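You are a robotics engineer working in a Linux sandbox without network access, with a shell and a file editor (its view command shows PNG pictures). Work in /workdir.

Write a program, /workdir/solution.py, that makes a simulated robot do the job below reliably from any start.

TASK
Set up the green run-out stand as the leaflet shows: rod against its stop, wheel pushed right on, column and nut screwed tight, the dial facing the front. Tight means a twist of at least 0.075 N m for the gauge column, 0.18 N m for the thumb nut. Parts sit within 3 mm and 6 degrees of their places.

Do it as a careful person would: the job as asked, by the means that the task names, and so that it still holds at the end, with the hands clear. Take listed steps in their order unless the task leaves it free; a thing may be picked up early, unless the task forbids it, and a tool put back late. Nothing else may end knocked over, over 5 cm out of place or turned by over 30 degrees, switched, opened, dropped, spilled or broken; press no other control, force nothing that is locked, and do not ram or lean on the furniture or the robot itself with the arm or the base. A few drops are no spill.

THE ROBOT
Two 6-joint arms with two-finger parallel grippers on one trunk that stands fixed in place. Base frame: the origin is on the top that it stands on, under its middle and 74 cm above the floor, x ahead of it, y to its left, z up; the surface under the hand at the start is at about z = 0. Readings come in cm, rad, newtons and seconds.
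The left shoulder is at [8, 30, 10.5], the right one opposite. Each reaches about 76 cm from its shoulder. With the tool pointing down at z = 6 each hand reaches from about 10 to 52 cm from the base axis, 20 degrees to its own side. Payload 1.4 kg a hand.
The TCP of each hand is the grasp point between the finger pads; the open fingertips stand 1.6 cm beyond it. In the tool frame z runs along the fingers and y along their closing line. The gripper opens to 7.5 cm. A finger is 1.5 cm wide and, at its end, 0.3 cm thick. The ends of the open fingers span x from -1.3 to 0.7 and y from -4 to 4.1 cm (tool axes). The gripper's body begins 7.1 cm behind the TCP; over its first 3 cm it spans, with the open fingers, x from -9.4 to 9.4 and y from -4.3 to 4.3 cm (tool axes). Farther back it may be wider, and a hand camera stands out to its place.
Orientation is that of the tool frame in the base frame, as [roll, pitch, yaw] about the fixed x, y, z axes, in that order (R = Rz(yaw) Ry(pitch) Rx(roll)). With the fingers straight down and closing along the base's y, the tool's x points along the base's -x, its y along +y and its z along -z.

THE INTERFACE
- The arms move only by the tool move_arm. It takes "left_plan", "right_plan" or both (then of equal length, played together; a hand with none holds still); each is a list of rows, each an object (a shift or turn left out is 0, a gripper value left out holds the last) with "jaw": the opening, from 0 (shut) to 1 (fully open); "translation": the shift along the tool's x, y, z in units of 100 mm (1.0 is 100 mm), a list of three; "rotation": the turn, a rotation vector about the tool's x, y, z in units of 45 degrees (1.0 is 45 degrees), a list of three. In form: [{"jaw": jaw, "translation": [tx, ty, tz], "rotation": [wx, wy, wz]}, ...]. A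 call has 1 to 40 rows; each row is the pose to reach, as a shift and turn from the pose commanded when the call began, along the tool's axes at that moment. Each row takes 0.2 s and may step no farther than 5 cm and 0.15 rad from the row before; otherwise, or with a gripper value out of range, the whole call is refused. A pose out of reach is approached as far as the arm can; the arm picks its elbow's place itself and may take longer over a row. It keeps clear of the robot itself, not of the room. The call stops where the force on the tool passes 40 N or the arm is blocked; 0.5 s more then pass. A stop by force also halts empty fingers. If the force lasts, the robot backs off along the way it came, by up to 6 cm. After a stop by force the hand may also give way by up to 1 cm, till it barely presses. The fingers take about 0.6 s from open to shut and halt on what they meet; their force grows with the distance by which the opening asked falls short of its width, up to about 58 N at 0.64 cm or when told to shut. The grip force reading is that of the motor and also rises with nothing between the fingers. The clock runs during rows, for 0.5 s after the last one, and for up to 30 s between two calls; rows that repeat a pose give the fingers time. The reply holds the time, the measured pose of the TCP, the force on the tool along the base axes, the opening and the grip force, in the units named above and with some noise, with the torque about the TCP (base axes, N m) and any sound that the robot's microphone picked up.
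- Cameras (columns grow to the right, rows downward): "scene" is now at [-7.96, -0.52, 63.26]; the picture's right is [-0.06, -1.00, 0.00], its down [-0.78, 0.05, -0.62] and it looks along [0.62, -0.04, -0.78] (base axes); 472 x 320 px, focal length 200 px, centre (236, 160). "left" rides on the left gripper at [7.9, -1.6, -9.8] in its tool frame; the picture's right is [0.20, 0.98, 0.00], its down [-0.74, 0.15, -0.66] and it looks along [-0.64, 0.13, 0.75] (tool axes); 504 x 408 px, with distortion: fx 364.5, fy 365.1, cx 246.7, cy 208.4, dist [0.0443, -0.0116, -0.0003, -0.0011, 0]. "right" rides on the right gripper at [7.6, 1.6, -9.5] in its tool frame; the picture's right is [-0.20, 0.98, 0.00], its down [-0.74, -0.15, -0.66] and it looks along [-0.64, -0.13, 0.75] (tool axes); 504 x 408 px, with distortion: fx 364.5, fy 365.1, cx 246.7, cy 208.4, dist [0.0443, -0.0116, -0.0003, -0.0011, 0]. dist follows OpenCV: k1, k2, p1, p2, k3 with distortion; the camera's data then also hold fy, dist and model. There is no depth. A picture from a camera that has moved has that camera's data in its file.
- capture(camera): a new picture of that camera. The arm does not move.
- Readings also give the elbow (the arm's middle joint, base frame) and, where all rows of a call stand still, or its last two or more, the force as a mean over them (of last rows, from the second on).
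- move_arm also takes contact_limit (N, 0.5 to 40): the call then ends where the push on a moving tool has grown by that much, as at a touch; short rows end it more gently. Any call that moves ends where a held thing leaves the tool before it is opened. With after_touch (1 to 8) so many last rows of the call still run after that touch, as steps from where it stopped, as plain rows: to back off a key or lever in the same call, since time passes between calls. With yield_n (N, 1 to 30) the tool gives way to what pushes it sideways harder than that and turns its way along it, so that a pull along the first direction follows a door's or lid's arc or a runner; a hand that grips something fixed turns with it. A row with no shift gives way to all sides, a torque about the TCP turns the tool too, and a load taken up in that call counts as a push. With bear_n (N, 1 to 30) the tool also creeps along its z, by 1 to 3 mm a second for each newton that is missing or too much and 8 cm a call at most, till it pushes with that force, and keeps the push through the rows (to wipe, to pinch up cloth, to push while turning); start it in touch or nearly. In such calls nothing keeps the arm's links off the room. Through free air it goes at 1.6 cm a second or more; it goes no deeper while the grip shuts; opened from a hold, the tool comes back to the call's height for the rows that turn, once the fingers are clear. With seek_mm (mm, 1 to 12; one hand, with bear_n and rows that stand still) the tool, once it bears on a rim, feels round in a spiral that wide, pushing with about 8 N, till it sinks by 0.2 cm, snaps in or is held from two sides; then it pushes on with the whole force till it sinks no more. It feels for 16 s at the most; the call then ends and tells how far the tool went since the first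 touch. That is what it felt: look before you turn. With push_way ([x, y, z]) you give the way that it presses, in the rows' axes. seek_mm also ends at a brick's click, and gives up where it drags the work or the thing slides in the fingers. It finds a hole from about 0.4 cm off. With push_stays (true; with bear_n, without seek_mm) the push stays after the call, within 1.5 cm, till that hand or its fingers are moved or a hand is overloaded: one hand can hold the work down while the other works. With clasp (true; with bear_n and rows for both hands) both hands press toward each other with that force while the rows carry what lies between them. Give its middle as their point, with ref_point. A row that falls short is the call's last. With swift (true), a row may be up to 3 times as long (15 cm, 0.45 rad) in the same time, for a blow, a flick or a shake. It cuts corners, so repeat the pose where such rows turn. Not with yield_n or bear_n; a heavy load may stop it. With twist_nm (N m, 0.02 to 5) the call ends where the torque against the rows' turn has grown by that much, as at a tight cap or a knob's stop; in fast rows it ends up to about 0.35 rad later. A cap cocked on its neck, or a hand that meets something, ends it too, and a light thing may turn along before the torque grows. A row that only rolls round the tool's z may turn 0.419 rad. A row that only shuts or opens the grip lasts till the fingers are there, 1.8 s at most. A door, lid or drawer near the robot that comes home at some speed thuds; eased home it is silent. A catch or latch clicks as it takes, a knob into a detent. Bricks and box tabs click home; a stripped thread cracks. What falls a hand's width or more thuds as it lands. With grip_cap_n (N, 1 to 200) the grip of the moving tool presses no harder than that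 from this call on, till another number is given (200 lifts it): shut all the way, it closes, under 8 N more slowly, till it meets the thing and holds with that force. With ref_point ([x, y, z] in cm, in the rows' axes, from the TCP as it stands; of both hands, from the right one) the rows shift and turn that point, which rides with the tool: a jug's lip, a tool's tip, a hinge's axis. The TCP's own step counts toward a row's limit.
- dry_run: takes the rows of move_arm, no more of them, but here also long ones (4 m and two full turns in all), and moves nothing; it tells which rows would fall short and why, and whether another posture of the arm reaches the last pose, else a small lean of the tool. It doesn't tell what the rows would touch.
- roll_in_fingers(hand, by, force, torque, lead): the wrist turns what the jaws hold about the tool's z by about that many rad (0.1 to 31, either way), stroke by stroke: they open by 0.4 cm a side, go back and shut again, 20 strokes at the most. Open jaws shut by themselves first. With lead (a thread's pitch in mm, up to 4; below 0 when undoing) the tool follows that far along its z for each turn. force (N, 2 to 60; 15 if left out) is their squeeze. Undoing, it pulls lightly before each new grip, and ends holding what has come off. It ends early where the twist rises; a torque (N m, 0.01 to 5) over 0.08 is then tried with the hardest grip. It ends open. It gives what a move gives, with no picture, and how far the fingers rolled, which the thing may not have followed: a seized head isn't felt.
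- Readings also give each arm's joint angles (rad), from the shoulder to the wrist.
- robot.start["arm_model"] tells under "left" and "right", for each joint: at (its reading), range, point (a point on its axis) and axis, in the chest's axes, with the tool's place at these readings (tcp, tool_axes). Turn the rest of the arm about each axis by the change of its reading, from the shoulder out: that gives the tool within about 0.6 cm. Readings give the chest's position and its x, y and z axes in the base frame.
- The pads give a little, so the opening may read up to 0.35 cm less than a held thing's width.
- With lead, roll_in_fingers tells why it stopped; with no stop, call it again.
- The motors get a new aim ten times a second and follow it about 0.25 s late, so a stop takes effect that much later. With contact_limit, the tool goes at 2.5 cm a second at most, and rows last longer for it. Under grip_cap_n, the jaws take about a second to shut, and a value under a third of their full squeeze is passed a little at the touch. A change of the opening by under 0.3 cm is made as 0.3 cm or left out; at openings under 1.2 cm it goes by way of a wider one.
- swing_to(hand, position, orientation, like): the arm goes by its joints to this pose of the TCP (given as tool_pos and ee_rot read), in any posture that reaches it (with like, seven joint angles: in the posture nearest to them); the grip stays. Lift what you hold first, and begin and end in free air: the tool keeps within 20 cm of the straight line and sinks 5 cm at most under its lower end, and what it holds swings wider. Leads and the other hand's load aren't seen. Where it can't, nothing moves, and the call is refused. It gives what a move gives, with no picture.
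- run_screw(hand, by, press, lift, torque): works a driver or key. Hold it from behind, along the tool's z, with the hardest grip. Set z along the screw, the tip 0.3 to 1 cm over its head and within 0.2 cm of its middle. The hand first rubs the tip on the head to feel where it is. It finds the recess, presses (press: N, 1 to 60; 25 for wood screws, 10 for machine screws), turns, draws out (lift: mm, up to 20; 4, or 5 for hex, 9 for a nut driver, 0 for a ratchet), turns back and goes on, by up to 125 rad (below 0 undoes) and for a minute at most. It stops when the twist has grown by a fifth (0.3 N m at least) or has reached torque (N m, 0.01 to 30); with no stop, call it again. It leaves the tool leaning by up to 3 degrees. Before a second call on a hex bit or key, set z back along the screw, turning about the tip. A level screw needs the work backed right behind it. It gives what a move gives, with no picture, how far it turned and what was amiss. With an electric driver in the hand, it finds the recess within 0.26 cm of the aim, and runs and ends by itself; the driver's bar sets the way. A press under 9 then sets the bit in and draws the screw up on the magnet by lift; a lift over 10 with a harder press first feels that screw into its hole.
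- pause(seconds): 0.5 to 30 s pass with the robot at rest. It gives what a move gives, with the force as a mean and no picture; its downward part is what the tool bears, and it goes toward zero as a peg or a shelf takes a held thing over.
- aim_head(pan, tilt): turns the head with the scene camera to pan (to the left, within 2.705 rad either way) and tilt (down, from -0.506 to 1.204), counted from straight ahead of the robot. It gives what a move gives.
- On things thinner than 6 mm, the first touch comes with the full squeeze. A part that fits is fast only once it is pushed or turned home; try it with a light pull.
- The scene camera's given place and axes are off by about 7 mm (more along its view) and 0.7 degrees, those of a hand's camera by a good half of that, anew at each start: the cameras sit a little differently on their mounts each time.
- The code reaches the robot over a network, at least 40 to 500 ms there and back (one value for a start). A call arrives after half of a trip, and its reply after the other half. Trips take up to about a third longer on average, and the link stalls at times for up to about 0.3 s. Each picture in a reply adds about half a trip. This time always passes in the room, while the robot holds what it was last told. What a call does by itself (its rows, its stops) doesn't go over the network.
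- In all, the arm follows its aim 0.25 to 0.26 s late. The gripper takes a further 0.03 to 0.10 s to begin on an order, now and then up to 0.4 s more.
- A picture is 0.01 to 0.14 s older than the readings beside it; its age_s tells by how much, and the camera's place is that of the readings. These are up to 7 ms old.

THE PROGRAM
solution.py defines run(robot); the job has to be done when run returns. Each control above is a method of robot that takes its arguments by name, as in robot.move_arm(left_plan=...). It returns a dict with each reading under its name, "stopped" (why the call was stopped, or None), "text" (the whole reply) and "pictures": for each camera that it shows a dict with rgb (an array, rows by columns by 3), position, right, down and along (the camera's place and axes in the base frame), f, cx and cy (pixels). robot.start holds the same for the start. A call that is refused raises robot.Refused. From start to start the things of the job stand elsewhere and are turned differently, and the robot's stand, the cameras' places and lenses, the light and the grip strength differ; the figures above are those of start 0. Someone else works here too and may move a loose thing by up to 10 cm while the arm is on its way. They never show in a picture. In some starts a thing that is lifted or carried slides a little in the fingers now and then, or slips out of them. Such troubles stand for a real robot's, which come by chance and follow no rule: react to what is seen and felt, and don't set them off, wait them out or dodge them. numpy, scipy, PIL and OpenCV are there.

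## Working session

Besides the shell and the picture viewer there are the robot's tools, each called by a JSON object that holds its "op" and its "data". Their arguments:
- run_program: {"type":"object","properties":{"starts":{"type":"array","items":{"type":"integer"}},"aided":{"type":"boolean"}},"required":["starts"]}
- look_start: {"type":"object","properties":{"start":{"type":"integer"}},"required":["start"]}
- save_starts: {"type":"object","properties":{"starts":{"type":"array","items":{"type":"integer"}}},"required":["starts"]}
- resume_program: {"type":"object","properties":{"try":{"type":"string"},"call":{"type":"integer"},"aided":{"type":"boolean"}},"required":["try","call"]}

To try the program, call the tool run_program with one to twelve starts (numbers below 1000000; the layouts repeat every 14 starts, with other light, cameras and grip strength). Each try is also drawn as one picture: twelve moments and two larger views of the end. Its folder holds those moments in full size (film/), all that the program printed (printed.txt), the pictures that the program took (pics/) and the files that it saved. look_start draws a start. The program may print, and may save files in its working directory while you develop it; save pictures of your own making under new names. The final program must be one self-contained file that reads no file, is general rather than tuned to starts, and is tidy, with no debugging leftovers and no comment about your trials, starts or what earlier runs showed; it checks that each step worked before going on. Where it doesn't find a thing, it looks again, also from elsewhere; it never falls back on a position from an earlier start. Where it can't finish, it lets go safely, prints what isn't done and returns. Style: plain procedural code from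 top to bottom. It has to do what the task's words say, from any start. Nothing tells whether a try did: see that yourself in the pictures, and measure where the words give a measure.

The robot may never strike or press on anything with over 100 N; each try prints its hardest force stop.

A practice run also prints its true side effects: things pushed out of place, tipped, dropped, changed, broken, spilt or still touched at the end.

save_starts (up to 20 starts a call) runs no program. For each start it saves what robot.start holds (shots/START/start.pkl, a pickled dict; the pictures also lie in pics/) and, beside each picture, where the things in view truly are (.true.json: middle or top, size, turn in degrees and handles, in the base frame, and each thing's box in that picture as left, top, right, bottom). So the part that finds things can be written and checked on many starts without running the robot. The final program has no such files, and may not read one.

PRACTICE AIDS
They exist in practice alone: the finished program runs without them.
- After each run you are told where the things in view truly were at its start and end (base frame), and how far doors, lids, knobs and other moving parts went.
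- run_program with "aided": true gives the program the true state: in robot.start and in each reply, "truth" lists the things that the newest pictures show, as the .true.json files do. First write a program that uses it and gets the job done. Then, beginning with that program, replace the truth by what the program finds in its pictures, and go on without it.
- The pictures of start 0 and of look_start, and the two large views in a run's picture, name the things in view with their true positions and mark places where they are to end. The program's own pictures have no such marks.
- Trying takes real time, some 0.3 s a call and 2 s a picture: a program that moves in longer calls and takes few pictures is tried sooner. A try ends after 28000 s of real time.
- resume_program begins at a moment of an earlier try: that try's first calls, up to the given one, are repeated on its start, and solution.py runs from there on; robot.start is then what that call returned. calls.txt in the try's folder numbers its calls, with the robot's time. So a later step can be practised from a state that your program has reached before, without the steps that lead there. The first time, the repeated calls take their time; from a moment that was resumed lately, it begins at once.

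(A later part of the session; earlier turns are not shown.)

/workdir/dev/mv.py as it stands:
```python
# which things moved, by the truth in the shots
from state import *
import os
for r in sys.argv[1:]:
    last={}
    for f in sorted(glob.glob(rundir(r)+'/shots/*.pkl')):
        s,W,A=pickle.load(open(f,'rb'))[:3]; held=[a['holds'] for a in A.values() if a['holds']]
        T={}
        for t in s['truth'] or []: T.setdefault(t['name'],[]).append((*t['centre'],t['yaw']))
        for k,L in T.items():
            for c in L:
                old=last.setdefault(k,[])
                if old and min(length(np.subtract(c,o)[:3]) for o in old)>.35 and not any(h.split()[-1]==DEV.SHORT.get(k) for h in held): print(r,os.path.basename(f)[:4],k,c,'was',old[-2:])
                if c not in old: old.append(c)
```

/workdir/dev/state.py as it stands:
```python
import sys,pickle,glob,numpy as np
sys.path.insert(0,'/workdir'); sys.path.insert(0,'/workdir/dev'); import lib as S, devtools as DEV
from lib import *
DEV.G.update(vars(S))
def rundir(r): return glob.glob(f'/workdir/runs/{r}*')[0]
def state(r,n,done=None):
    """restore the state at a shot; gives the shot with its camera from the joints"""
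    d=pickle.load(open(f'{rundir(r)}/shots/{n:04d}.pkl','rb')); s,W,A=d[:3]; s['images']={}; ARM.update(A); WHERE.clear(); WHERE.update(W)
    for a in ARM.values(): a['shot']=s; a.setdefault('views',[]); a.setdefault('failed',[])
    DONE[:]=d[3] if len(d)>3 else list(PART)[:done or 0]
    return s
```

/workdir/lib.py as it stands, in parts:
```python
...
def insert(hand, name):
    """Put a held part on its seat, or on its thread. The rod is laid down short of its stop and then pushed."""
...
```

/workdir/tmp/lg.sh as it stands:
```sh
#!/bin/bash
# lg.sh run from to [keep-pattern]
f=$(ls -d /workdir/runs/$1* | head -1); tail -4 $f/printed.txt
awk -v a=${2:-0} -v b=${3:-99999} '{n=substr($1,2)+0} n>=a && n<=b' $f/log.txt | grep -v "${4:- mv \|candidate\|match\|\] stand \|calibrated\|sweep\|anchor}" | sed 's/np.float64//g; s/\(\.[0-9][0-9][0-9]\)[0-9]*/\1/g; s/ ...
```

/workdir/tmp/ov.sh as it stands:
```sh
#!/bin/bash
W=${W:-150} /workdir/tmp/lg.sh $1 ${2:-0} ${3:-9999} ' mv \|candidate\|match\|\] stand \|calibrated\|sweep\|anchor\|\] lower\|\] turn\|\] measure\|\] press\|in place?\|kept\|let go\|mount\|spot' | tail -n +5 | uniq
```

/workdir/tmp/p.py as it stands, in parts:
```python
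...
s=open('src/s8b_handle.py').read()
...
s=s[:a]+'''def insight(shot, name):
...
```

View /workdir/runs/033_start16/film.png

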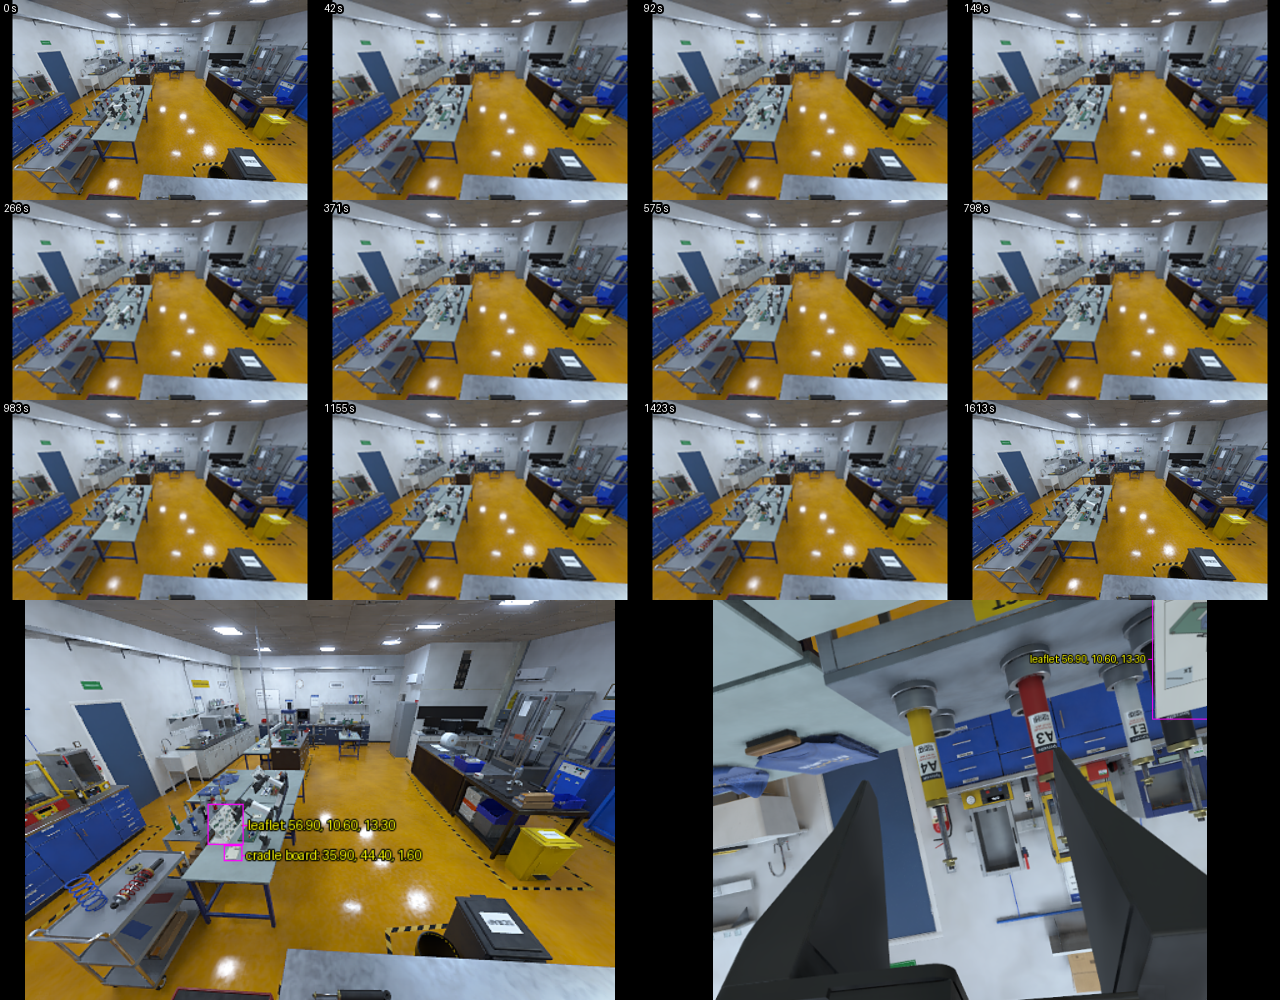

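```bash
cd /workdir && export OMP_NUM_THREADS=1 OPENBLAS_NUM_THREADS=1 && grep "found dial" runs/033_start16/log.txt; python tmp/sh.py 033_start16 2 4 -c dial,90 765-808
```

```text
[97 232s cpu57] found dial 0.548 [ 11.418 -22.349   1.105  -0.634  -1.512  -0.64 ]
[767, 769, 772, 783, 784, 805, 807]
```

View /workdir/tmp/a.png

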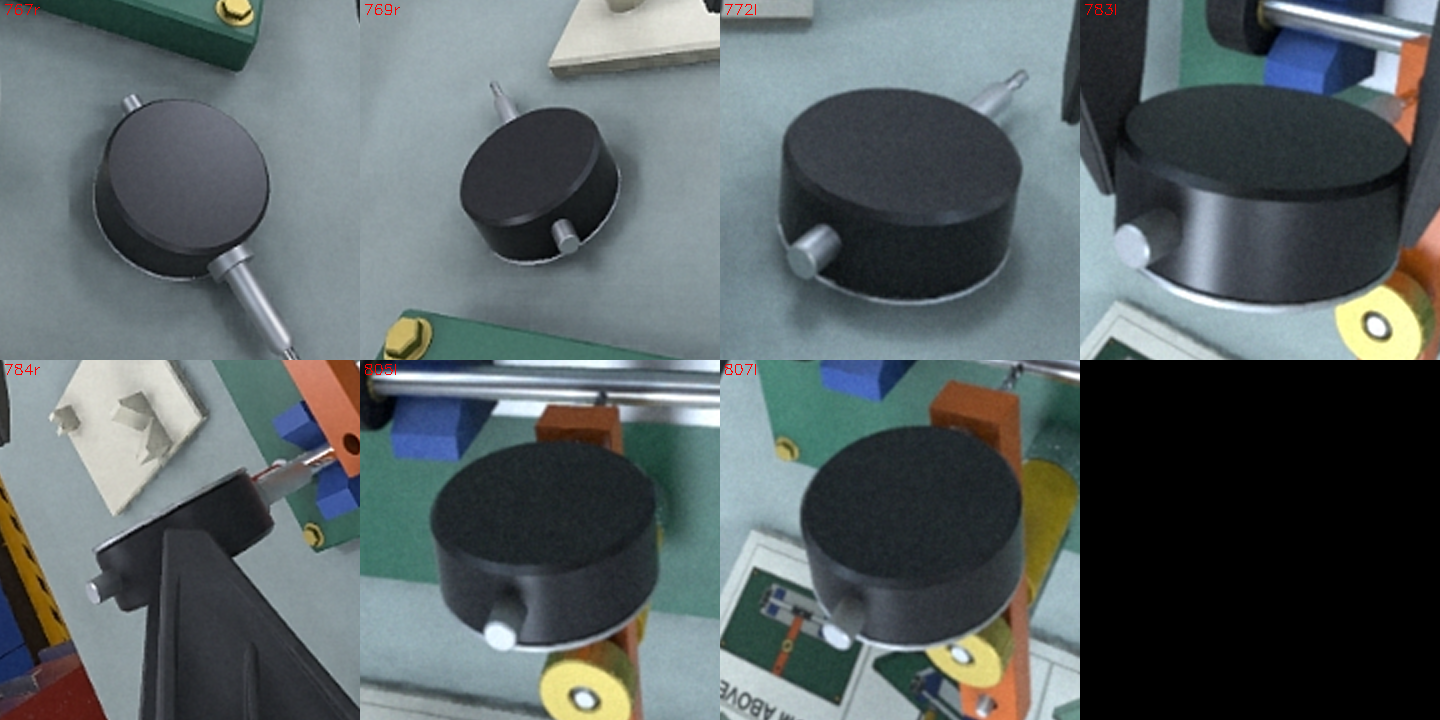

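```bash
cd /workdir && export OMP_NUM_THREADS=1 OPENBLAS_NUM_THREADS=1 && W=230 tmp/lg.sh 033_start15 604 614 'xxx' | tail -n +3; python - <<'E'
import sys; sys.path.insert(0,'dev')
from state import *
for n in (603,606,617):
    try: s=state('033_start15',n); print(n,[t for t in s['truth'] if 'nut' in t['name']])
    except Exception as e: print(e)
E
for r in 16 18 19 20; do grep -B3 -A1 "trouble" runs/033_start$r/log.txt | cut -c1-220; done
```

```text
[604 1327s] mv r 19 [ 0.73 -36.72 30.4 ] lag [-0.18 0.11 0.1 ] [-0.003 -0.011 -0.001] F [ 0.3 -0.1 -1.2] T [-0.02 0.01 0.03] w 7.5 0.1 
[605 1332s] mv l 22 [ -2.74 -22.66 6.81] lag [-0.01 0.14 -0.46] [0.003 0.001 0.001] F [ 5. -9.9 2.3] T [0.04 0.1 0.02] w 4.2 0.1 
[606 1332s] anchor left [ 0.024 -0.02 -0.021 0. 0. -0. ] [14 0 0 0 0 0 0 0 0] [14 0 0 0 0 0 0 0 0]
[606 1332s] stand-off nut 0.699 0.096 0.017 [ -1.69 -24.301 -0.028 0. -0. 0.061]
[607 1334s] mv l 3 [ -2.43 -23.1 4.78] lag [ 0.04 0.02 -0.07] [ 0.003 -0. -0.001] F [-5.2 8. -0.8] T [ 0. -0.01 0.02] w 4.2 0.1 
[608 1336s] mv l 6 [ -1.96 -23.85 2.11] lag [ 0.05 -0.06 -0.03] [ 0.002 -0. -0.001] F [-0.6 2. -0.3] T [0. 0.03 0. ] w 4.2 0.1 
[609 1338s] mv l 4 [ -1.91 -23.91 1.98] lag [-0.05 0.06 0.13] [-0. 0.001 -0. ] F [-0.8 -0.9 0.1] T [ 0.07 -0.03 0.05] w 2.69 58.1 
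[609 1338s] gripped nut 2.69 2.8
[610 1339s] mv l 5 [ -1.96 -23.86 3.96] lag [ 0.05 -0.05 0.43] [-0.01 -0.007 0. ] F [-2.1 2.6 -0.7] T [-0.02 0. 0.01] w 2.69 57.6 
[611 1341s] mv l 15 [ -1.83 -24.59 10.74] lag [ 8.44 24.82 5.17] [0.091 0.08 0.532] F [-1.8 1.5 0.2] T [-0.04 -0.01 0. ] w 0.0 44.5 stopped in row 4 (left hand): the held thing left the tool; the commanded pose is now the measured
[611 1341s] trouble the nut has slipped out of the fingers
[612 1343s] mv l 5 [ -1.84 -24.59 10.74] lag [0.01 0. 0. ] [ 0. -0. 0.] F [-0.3 0.8 -0.7] T [ 0.01 -0.02 0. ] w 0.0 44.3 
[613 1344s] mv l 4 [ -1.94 -24.54 10.54] lag [ 0.11 -0.06 0.2 ] [-0.007 -0.006 0.001] F [-0.4 2.1 -0.3] T [ 0. -0.02 -0.01] w 4.2 0.0 
[614 1347s] mv l 8 [ -2.66 -22.92 14.29] lag [-0.15 0.12 0.46] [-0.005 -0.001 0.001] F [ 1.3 -2.5 -0.1] T [-0.01 0.01 0.01] w 4.2 0.0 
603 [{'name': 'thumb nut', 'centre': [28.2, -17.7, 0.8], 'size': [2.8, 2.8, 1.6], 'yaw': -93.0, 'tilt': 0, 'foot_top_z': [0.0, 1.6]}]
606 [{'name': 'thumb nut', 'centre': [28.2, -17.7, 0.8], 'size': [2.8, 2.8, 1.6], 'yaw': -93.0, 'tilt': 0, 'foot_top_z': [0.0, 1.6]}]
617 [{'name': 'thumb nut', 'centre': [28.1, -17.7, 2.8], 'size': [2.8, 2.8, 1.6], 'yaw': -93.0, 'tilt': 1, 'foot_top_z': [1.9, 3.6]}]
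[507 1023s cpu133]  mv r 3 [ 17.98 -13.06   2.99] lag [ 0.1   0.33 -1.08] [ 0.003 -0.001  0.011] F [ 0.5 -2.9  9.1] T [0.04 0.17 0.1 ] w 3.61 0.5 
[508 1024s cpu133]  mv r 3 [ 17.97 -13.06   3.  ] lag [ 0.11  0.32 -1.09] [0.005 0.003 0.012] F [ 1.3 -1.3 12.5] T [0.14 0.24 0.17] w 3.61 1.4 
[509 1025s cpu133]  mv r 3 [ 18.36 -12.28   3.02] lag [-0.28 -0.45 -1.12] [-0.017  0.023 -0.001] F [-4.2 -4.7 13.2] T [0.07 0.12 0.13] w 3.61 0.4 
[509 1025s cpu133] trouble the right hand is held back
[510 1027s cpu133]  mv r 5 [ 18.36 -12.28   3.02] lag [0. 0. 0.] [0. 0. 0.] F [-3.3 -4.5 15.2] T [0.07 0.14 0.07] w 3.61 0.9 
[129 324s cpu109] in place? second vee 29.011 0.01
[129 324s cpu109] plan second vee False [] 2.575 left [-11.497  19.245   2.3     2.211  -2.232   0.   ] False
[129 324s cpu110] no route left [-0.374 -0.516  2.431  1.249  1.575  1.183]
[129 324s cpu110] trouble the left arm finds no free way
[130 328s cpu110]  mv l 5 [-6.   15.84 12.77] lag [ 0.09 -0.1   0.15] [-0.007  0.003 -0.005] F [-1.  -0.8 -0.9] T [ 0.01 -0.04  0.01] w 7.5 0.1 
--
[138 343s cpu112]  mv l 5 [-11.45  20.72   4.99] lag [-0.01 -0.79 -2.14] [0.002 0.005 0.001] F [0.  0.8 0.1] T [0.01 0.03 0.02] w 6.99 0.1  left hand out of reach, approached as far as the arm can: row 1 (row 1: the arm 
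[139 344s cpu112]  mv l 5 [-11.45  20.71   4.99] lag [-0.01 -0.78 -2.14] [0.002 0.005 0.001] F [-0.1  0.9  0. ] T [-0.01  0.05  0.03] w 6.99 0.0  left hand out of reach, approached as far as the arm can: row 1 (row 1: th
[140 344s cpu112]  mv l 5 [-11.45  20.71   4.99] lag [-0.01 -0.78 -2.14] [0.002 0.005 0.001] F [-0.5  1.3  0.2] T [0.01 0.02 0.01] w 6.99 0.0  left hand out of reach, approached as far as the arm can: row 1 (row 1: the a
[140 344s cpu112] trouble the left hand is held back
[141 346s cpu112]  mv l 5 [-11.45  20.71   4.99] lag [0. 0. 0.] [0. 0. 0.] F [-0.7  0.4  1. ] T [ 0.01 -0.01 -0.01] w 6.99 0.0 
--
[151 367s cpu113]  mv l 2 [-11.48  19.22   5.93] lag [ 0.04 -0.02 -0.85] [-0.001 -0.002 -0.004] F [-0.4  2.7  2.9] T [ 0.01  0.05 -0.09] w 6.99 0.2  left hand out of reach, approached as far as the arm can: row 1 (row 1:
[152 368s cpu113]  mv l 2 [-11.49  19.23   5.93] lag [ 0.05 -0.03 -0.85] [-0.001 -0.002 -0.004] F [0.6 0.9 0.4] T [ 0.02  0.03 -0.03] w 6.99 0.2  left hand out of reach, approached as far as the arm can: row 1 (row 1: th
[153 369s cpu113]  mv l 2 [-11.49  19.23   5.93] lag [ 0.05 -0.03 -0.85] [-0.001 -0.002 -0.004] F [0.7 1.  0.3] T [ 0.    0.03 -0.02] w 6.99 0.1  left hand out of reach, approached as far as the arm can: row 1 (row 1: th
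[153 369s cpu113] trouble the left hand is held back
[154 370s cpu113]  mv l 5 [-11.49  19.22   5.93] lag [-0.    0.01 -0.  ] [0. 0. 0.] F [-0.6  1.2  0. ] T [0.01 0.04 0.01] w 6.99 0.1 
[457 1067s cpu122]  mv r 5 [17.79 14.53  2.7 ] lag [0.55 0.4  1.29] [ 0.022 -0.03   0.002] F [-1.   0.  -1.4] T [ 0.05 -0.03  0.02] w 2.14 56.2 
[458 1069s cpu122]  mv r 4 [18.42 14.92  4.08] lag [-0.08  0.   -0.1 ] [-0.002  0.002  0.004] F [ 9.1  6.5 -0.4] T [ 0.01  0.09 -0.02] w 2.14 56.3 
[458 1069s cpu125] no route right [0.78  0.208 1.559 0.88  1.983 0.701]
[458 1069s cpu125] trouble the right arm finds no free way
[458 1069s cpu125] let go the arm cannot be put down as it is held
```

```bash
cd /workdir && export OMP_NUM_THREADS=1 OPENBLAS_NUM_THREADS=1 && W=150 tmp/ov.sh 033_start16 495 560; grep -h -o "out of reach.*" runs/033_start*/log.txt | cut -c1-330 | sort | uniq -c | sort -rn | head; W=150 tmp/ov.sh 033_start19 129 175;  W=150 tmp/ov.sh 033_start20 440 540; cd dev; python mv.py 033_start16 | grep "gauge arm" | cut -c1-170
```

```text
[502 1013s] plan arm False [] 10.068 right [ 18.078 -12.722 1.922 -2.007 2.053 0.354] [ 10.899 -47.92 0. 0. 0. -0.544]
[504 1018s] stand-off arm 0.759 0.008 0.004 [ 18.115 -11.285 -0.015 -0. -0. 1.548]
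[509 1025s] trouble the right hand is held back
[516 1040s] look arm 0.847 [ 16.988 -15.079 -0.005 0.004 0.003 1.573] ((3.951), (0.025))
[516 1040s] plan arm False [] 11.189 right [ 16.995 -16.524 1.922 -2.029 -2.034 -0.358] [ 3.733 -48.124 0. 0. 0. 1.28 ]
[518 1045s] stand-off arm 0.747 0.077 0.005 [ 17.07 -15.076 -0.005 0. -0. 1.573]
[527 1056s] gripped arm 2.16 2.2
[531 1065s] held arm [ 4.089 -47.925 1.835 0.005 -0.024 1.286]
[547 1092s] look arm 0.844 [ 3.879 -48.129 -0.096 -0.002 0.004 1.278] ((0.203), (0.012))
[547 1092s] plan arm False [] 5.309 right [ 2.77 -51.812 1.826 -2.222 -1.651 -0.595] False
[549 1096s] stand-off arm 0.727 0.114 0.005 [ 3.781 -48.075 -0.091 0. 0. 1.275]
[553 1102s] gripped arm 2.16 2.2
[559 1126s] held arm [ 6.745 -0.033 14.227 -0.003 0.019 0.01 ]
      2 out of reach, approached as far as the arm can: row 1 (row 1: the arm would meet the robot's body; short by 0.8 cm and 0.0 rad)
      2 out of reach, approached as far as the arm can: row 1 (row 1: the arm would meet the robot's body; short by 0.6 cm and 0.0 rad)
      2 out of reach, approached as far as the arm can: row 1 (row 1: the arm would meet the robot's body; short by 0.5 cm and 0.0 rad)
      1 out of reach, approached as far as the arm can: row 6 (row 6: joint 4 at its end (1 is at the shoulder); short by 0.5 cm and 0.0 rad)
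      1 out of reach, approached as far as the arm can: row 2 (row 2: the arm would meet the robot's body; short by 0.9 cm and 0.0 rad)
      1 out of reach, approached as far as the arm can: row 2 (row 2: the arm would meet the robot's body; short by 0.5 cm and 0.0 rad)
      1 out of reach, approached as far as the arm can: row 1 (row 1: the arm would meet the robot's body; short by 0.9 cm and 0.0 rad)
      1 out of reach, approached as far as the arm can: row 1 (row 1: the arm would meet the robot's body; short by 0.7 cm and 0.0 rad)
[129 324s] look second vee 0.746 [-11.5 19.548 -0.023 0.001 0.003 -0.01 ] ((0.033), (0.012))
[129 324s] plan second vee False [] 2.575 left [-11.497 19.245 2.3 2.211 -2.232 0. ] False
[129 324s] no route left [-0.374 -0.516 2.431 1.249 1.575 1.183]
[129 324s] trouble the left arm finds no free way
[133 333s] look second vee 0.768 [-11.478 19.564 -0.006 0.003 -0.001 -0.01 ] ((0.025), (0.004))
[133 333s] plan second vee False [] 2.586 left [-11.476 19.935 2.848 2.042 2.022 -0.36 ] False
[135 340s] stand-off second vee 0.72 0.018 0.01 [-11.463 19.553 -0.006 0. -0. -0.019]
[140 344s] trouble the left hand is held back
[147 356s] look second vee 0.744 [-11.465 19.536 -0.018 -0.004 -0.001 -0.011] ((0.014), (0.008))
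[147 356s] plan second vee False [] 4.043 left [-11.47 19.245 2.3 2.209 -2.234 0. ] False
[149 365s] stand-off second vee 0.641 0.052 0.008 [-11.442 19.502 -0.018 0. -0. -0.018]
[153 369s] trouble the left hand is held back
[160 384s] look second vee 0.76 [-11.493 19.548 -0.008 -0. 0.006 3.129] ((0.075), (0.006))
[160 384s] plan second vee False [] 4.108 left [-11.489 19.868 2.354 -2.144 -2.117 -0.188] False
[162 387s] stand-off second vee 0.658 0.05 0.007 [-11.443 19.553 -0.008 -0. 0. 3.124]
[167 393s] gripped second vee 5.55 5.6
[172 407s] held second vee [ 0.057 -7.216 4.652 0.01 -0.019 -3.134]
[446 1043s] plan arm False [] 6.84 right [18.402 14.731 1.696 -1.751 1.866 0.637] False
[449 1055s] stand-off arm 0.738 0.206 0.006 [18.301 14.266 -0.013 -0. -0. 1.508]
[456 1065s] gripped arm 2.14 2.2
[458 1069s] no route right [0.78 0.208 1.559 0.88 1.983 0.701]
[458 1069s] trouble the right arm finds no free way
[458 1069s] no route right [1.333 0.41 1.792 0.275 1.61 0.18 ]
[460 1083s] held arm [-13.465 0.67 1.781 -0.004 -0.009 1.801]
[476 1111s] look arm 0.855 [-13.585 0.787 -0.035 0.003 0.011 1.791] ((0.252), (0.016))
[476 1111s] plan arm False [] 5.118 right [-13.264 -0.618 1.922 -2.261 1.811 0.399] False
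[478 1117s] stand-off arm 0.764 0.021 0.01 [-13.567 0.774 -0.03 -0. 0. 1.791]
[483 1126s] gripped arm 2.14 2.2
[489 1140s] held arm [ 6.703 0.378 14.155 0.006 0.004 0.015]
[502 1160s] inserted arm 0 -0.037
[510 1182s] look arm 0.787 [ 7.062 -0.08 9.414 -0.003 -0.003 -0.001] ((0.085), (0.025))
[514 1193s] look nut 0.798 [ -5.483 -25.339 0.008 -0. 0.002 0.029] ((0.126), (0.008))
[514 1193s] plan nut False [] 3.201 right [ -5.469 -25.779 2.114 -2.063 2.004 0.364] False
[516 1200s] stand-off nut 0.717 0.013 0.002 [ -5.488 -25.351 0.008 0. -0. 0.026]
[519 1206s] gripped nut 2.69 2.8
[524 1220s] held nut [ 7.105 -0.16 13.939 -0.006 0.032 0.787]
[533 1234s] inserted nut 0 0.783
[534 1240s] stroke 1.2 -1.35
033_start16 0514 gauge arm (42.0, -4.6, 0.7, 0.0) was [(43.1, -0.8, 0.7, -1.0)]
033_start16 0545 gauge arm (28.4, -37.4, 0.7, -17.0) was [(42.0, -4.6, 0.7, 0.0), (28.7, -37.3, 2.5, -16.0)]
033_start16 0579 gauge arm (30.9, 11.5, 10.1, -90.0) was [(28.4, -37.4, 0.7, -17.0), (30.7, 11.6, 15.0, -89.0)]
```

```bash
cd /workdir; ls; wc -l src/*.py; cat build.py
```

```text
build.py
dev
lib.py
pics
runs
shots
solution.py
src
start0
tmp
   175 src/s1_frames.py
   180 src/s2_shapes.py
    92 src/s3_parts.py
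   177 src/s4_vision.py
   233 src/s5_motion.py
   215 src/s6_calibrate.py
   158 src/s7_find.py
   244 src/s8a_plan.py
   402 src/s8b_handle.py
   143 src/s9_main.py
  2019 total
import glob,sys,re
files=sorted(glob.glob('/workdir/src/s*.py'))
for a in sys.argv[1:]:
    if a.endswith('.py'): files.append(a)
src=''.join(open(f).read() for f in files)
if 'final' in sys.argv:
    src=''.join(l for l in src.splitlines(True) if not l.rstrip().endswith('#dev'))
    assert 'DEV' not in src
else:
    src=src.replace('import cv2\n','import sys; sys.path.insert(0,"/workdir/dev"); import devtools as DEV\nimport cv2\n',1)
out='/workdir/lib.py' if 'lib' in sys.argv else '/workdir/solution.py'
open(out,'w').write(src); compile(src,'solution.py','exec'); print(len(src.splitlines()),'lines')
if 'lib' not in sys.argv and 'final' not in sys.argv: open('/workdir/lib.py','w').write(src)
```

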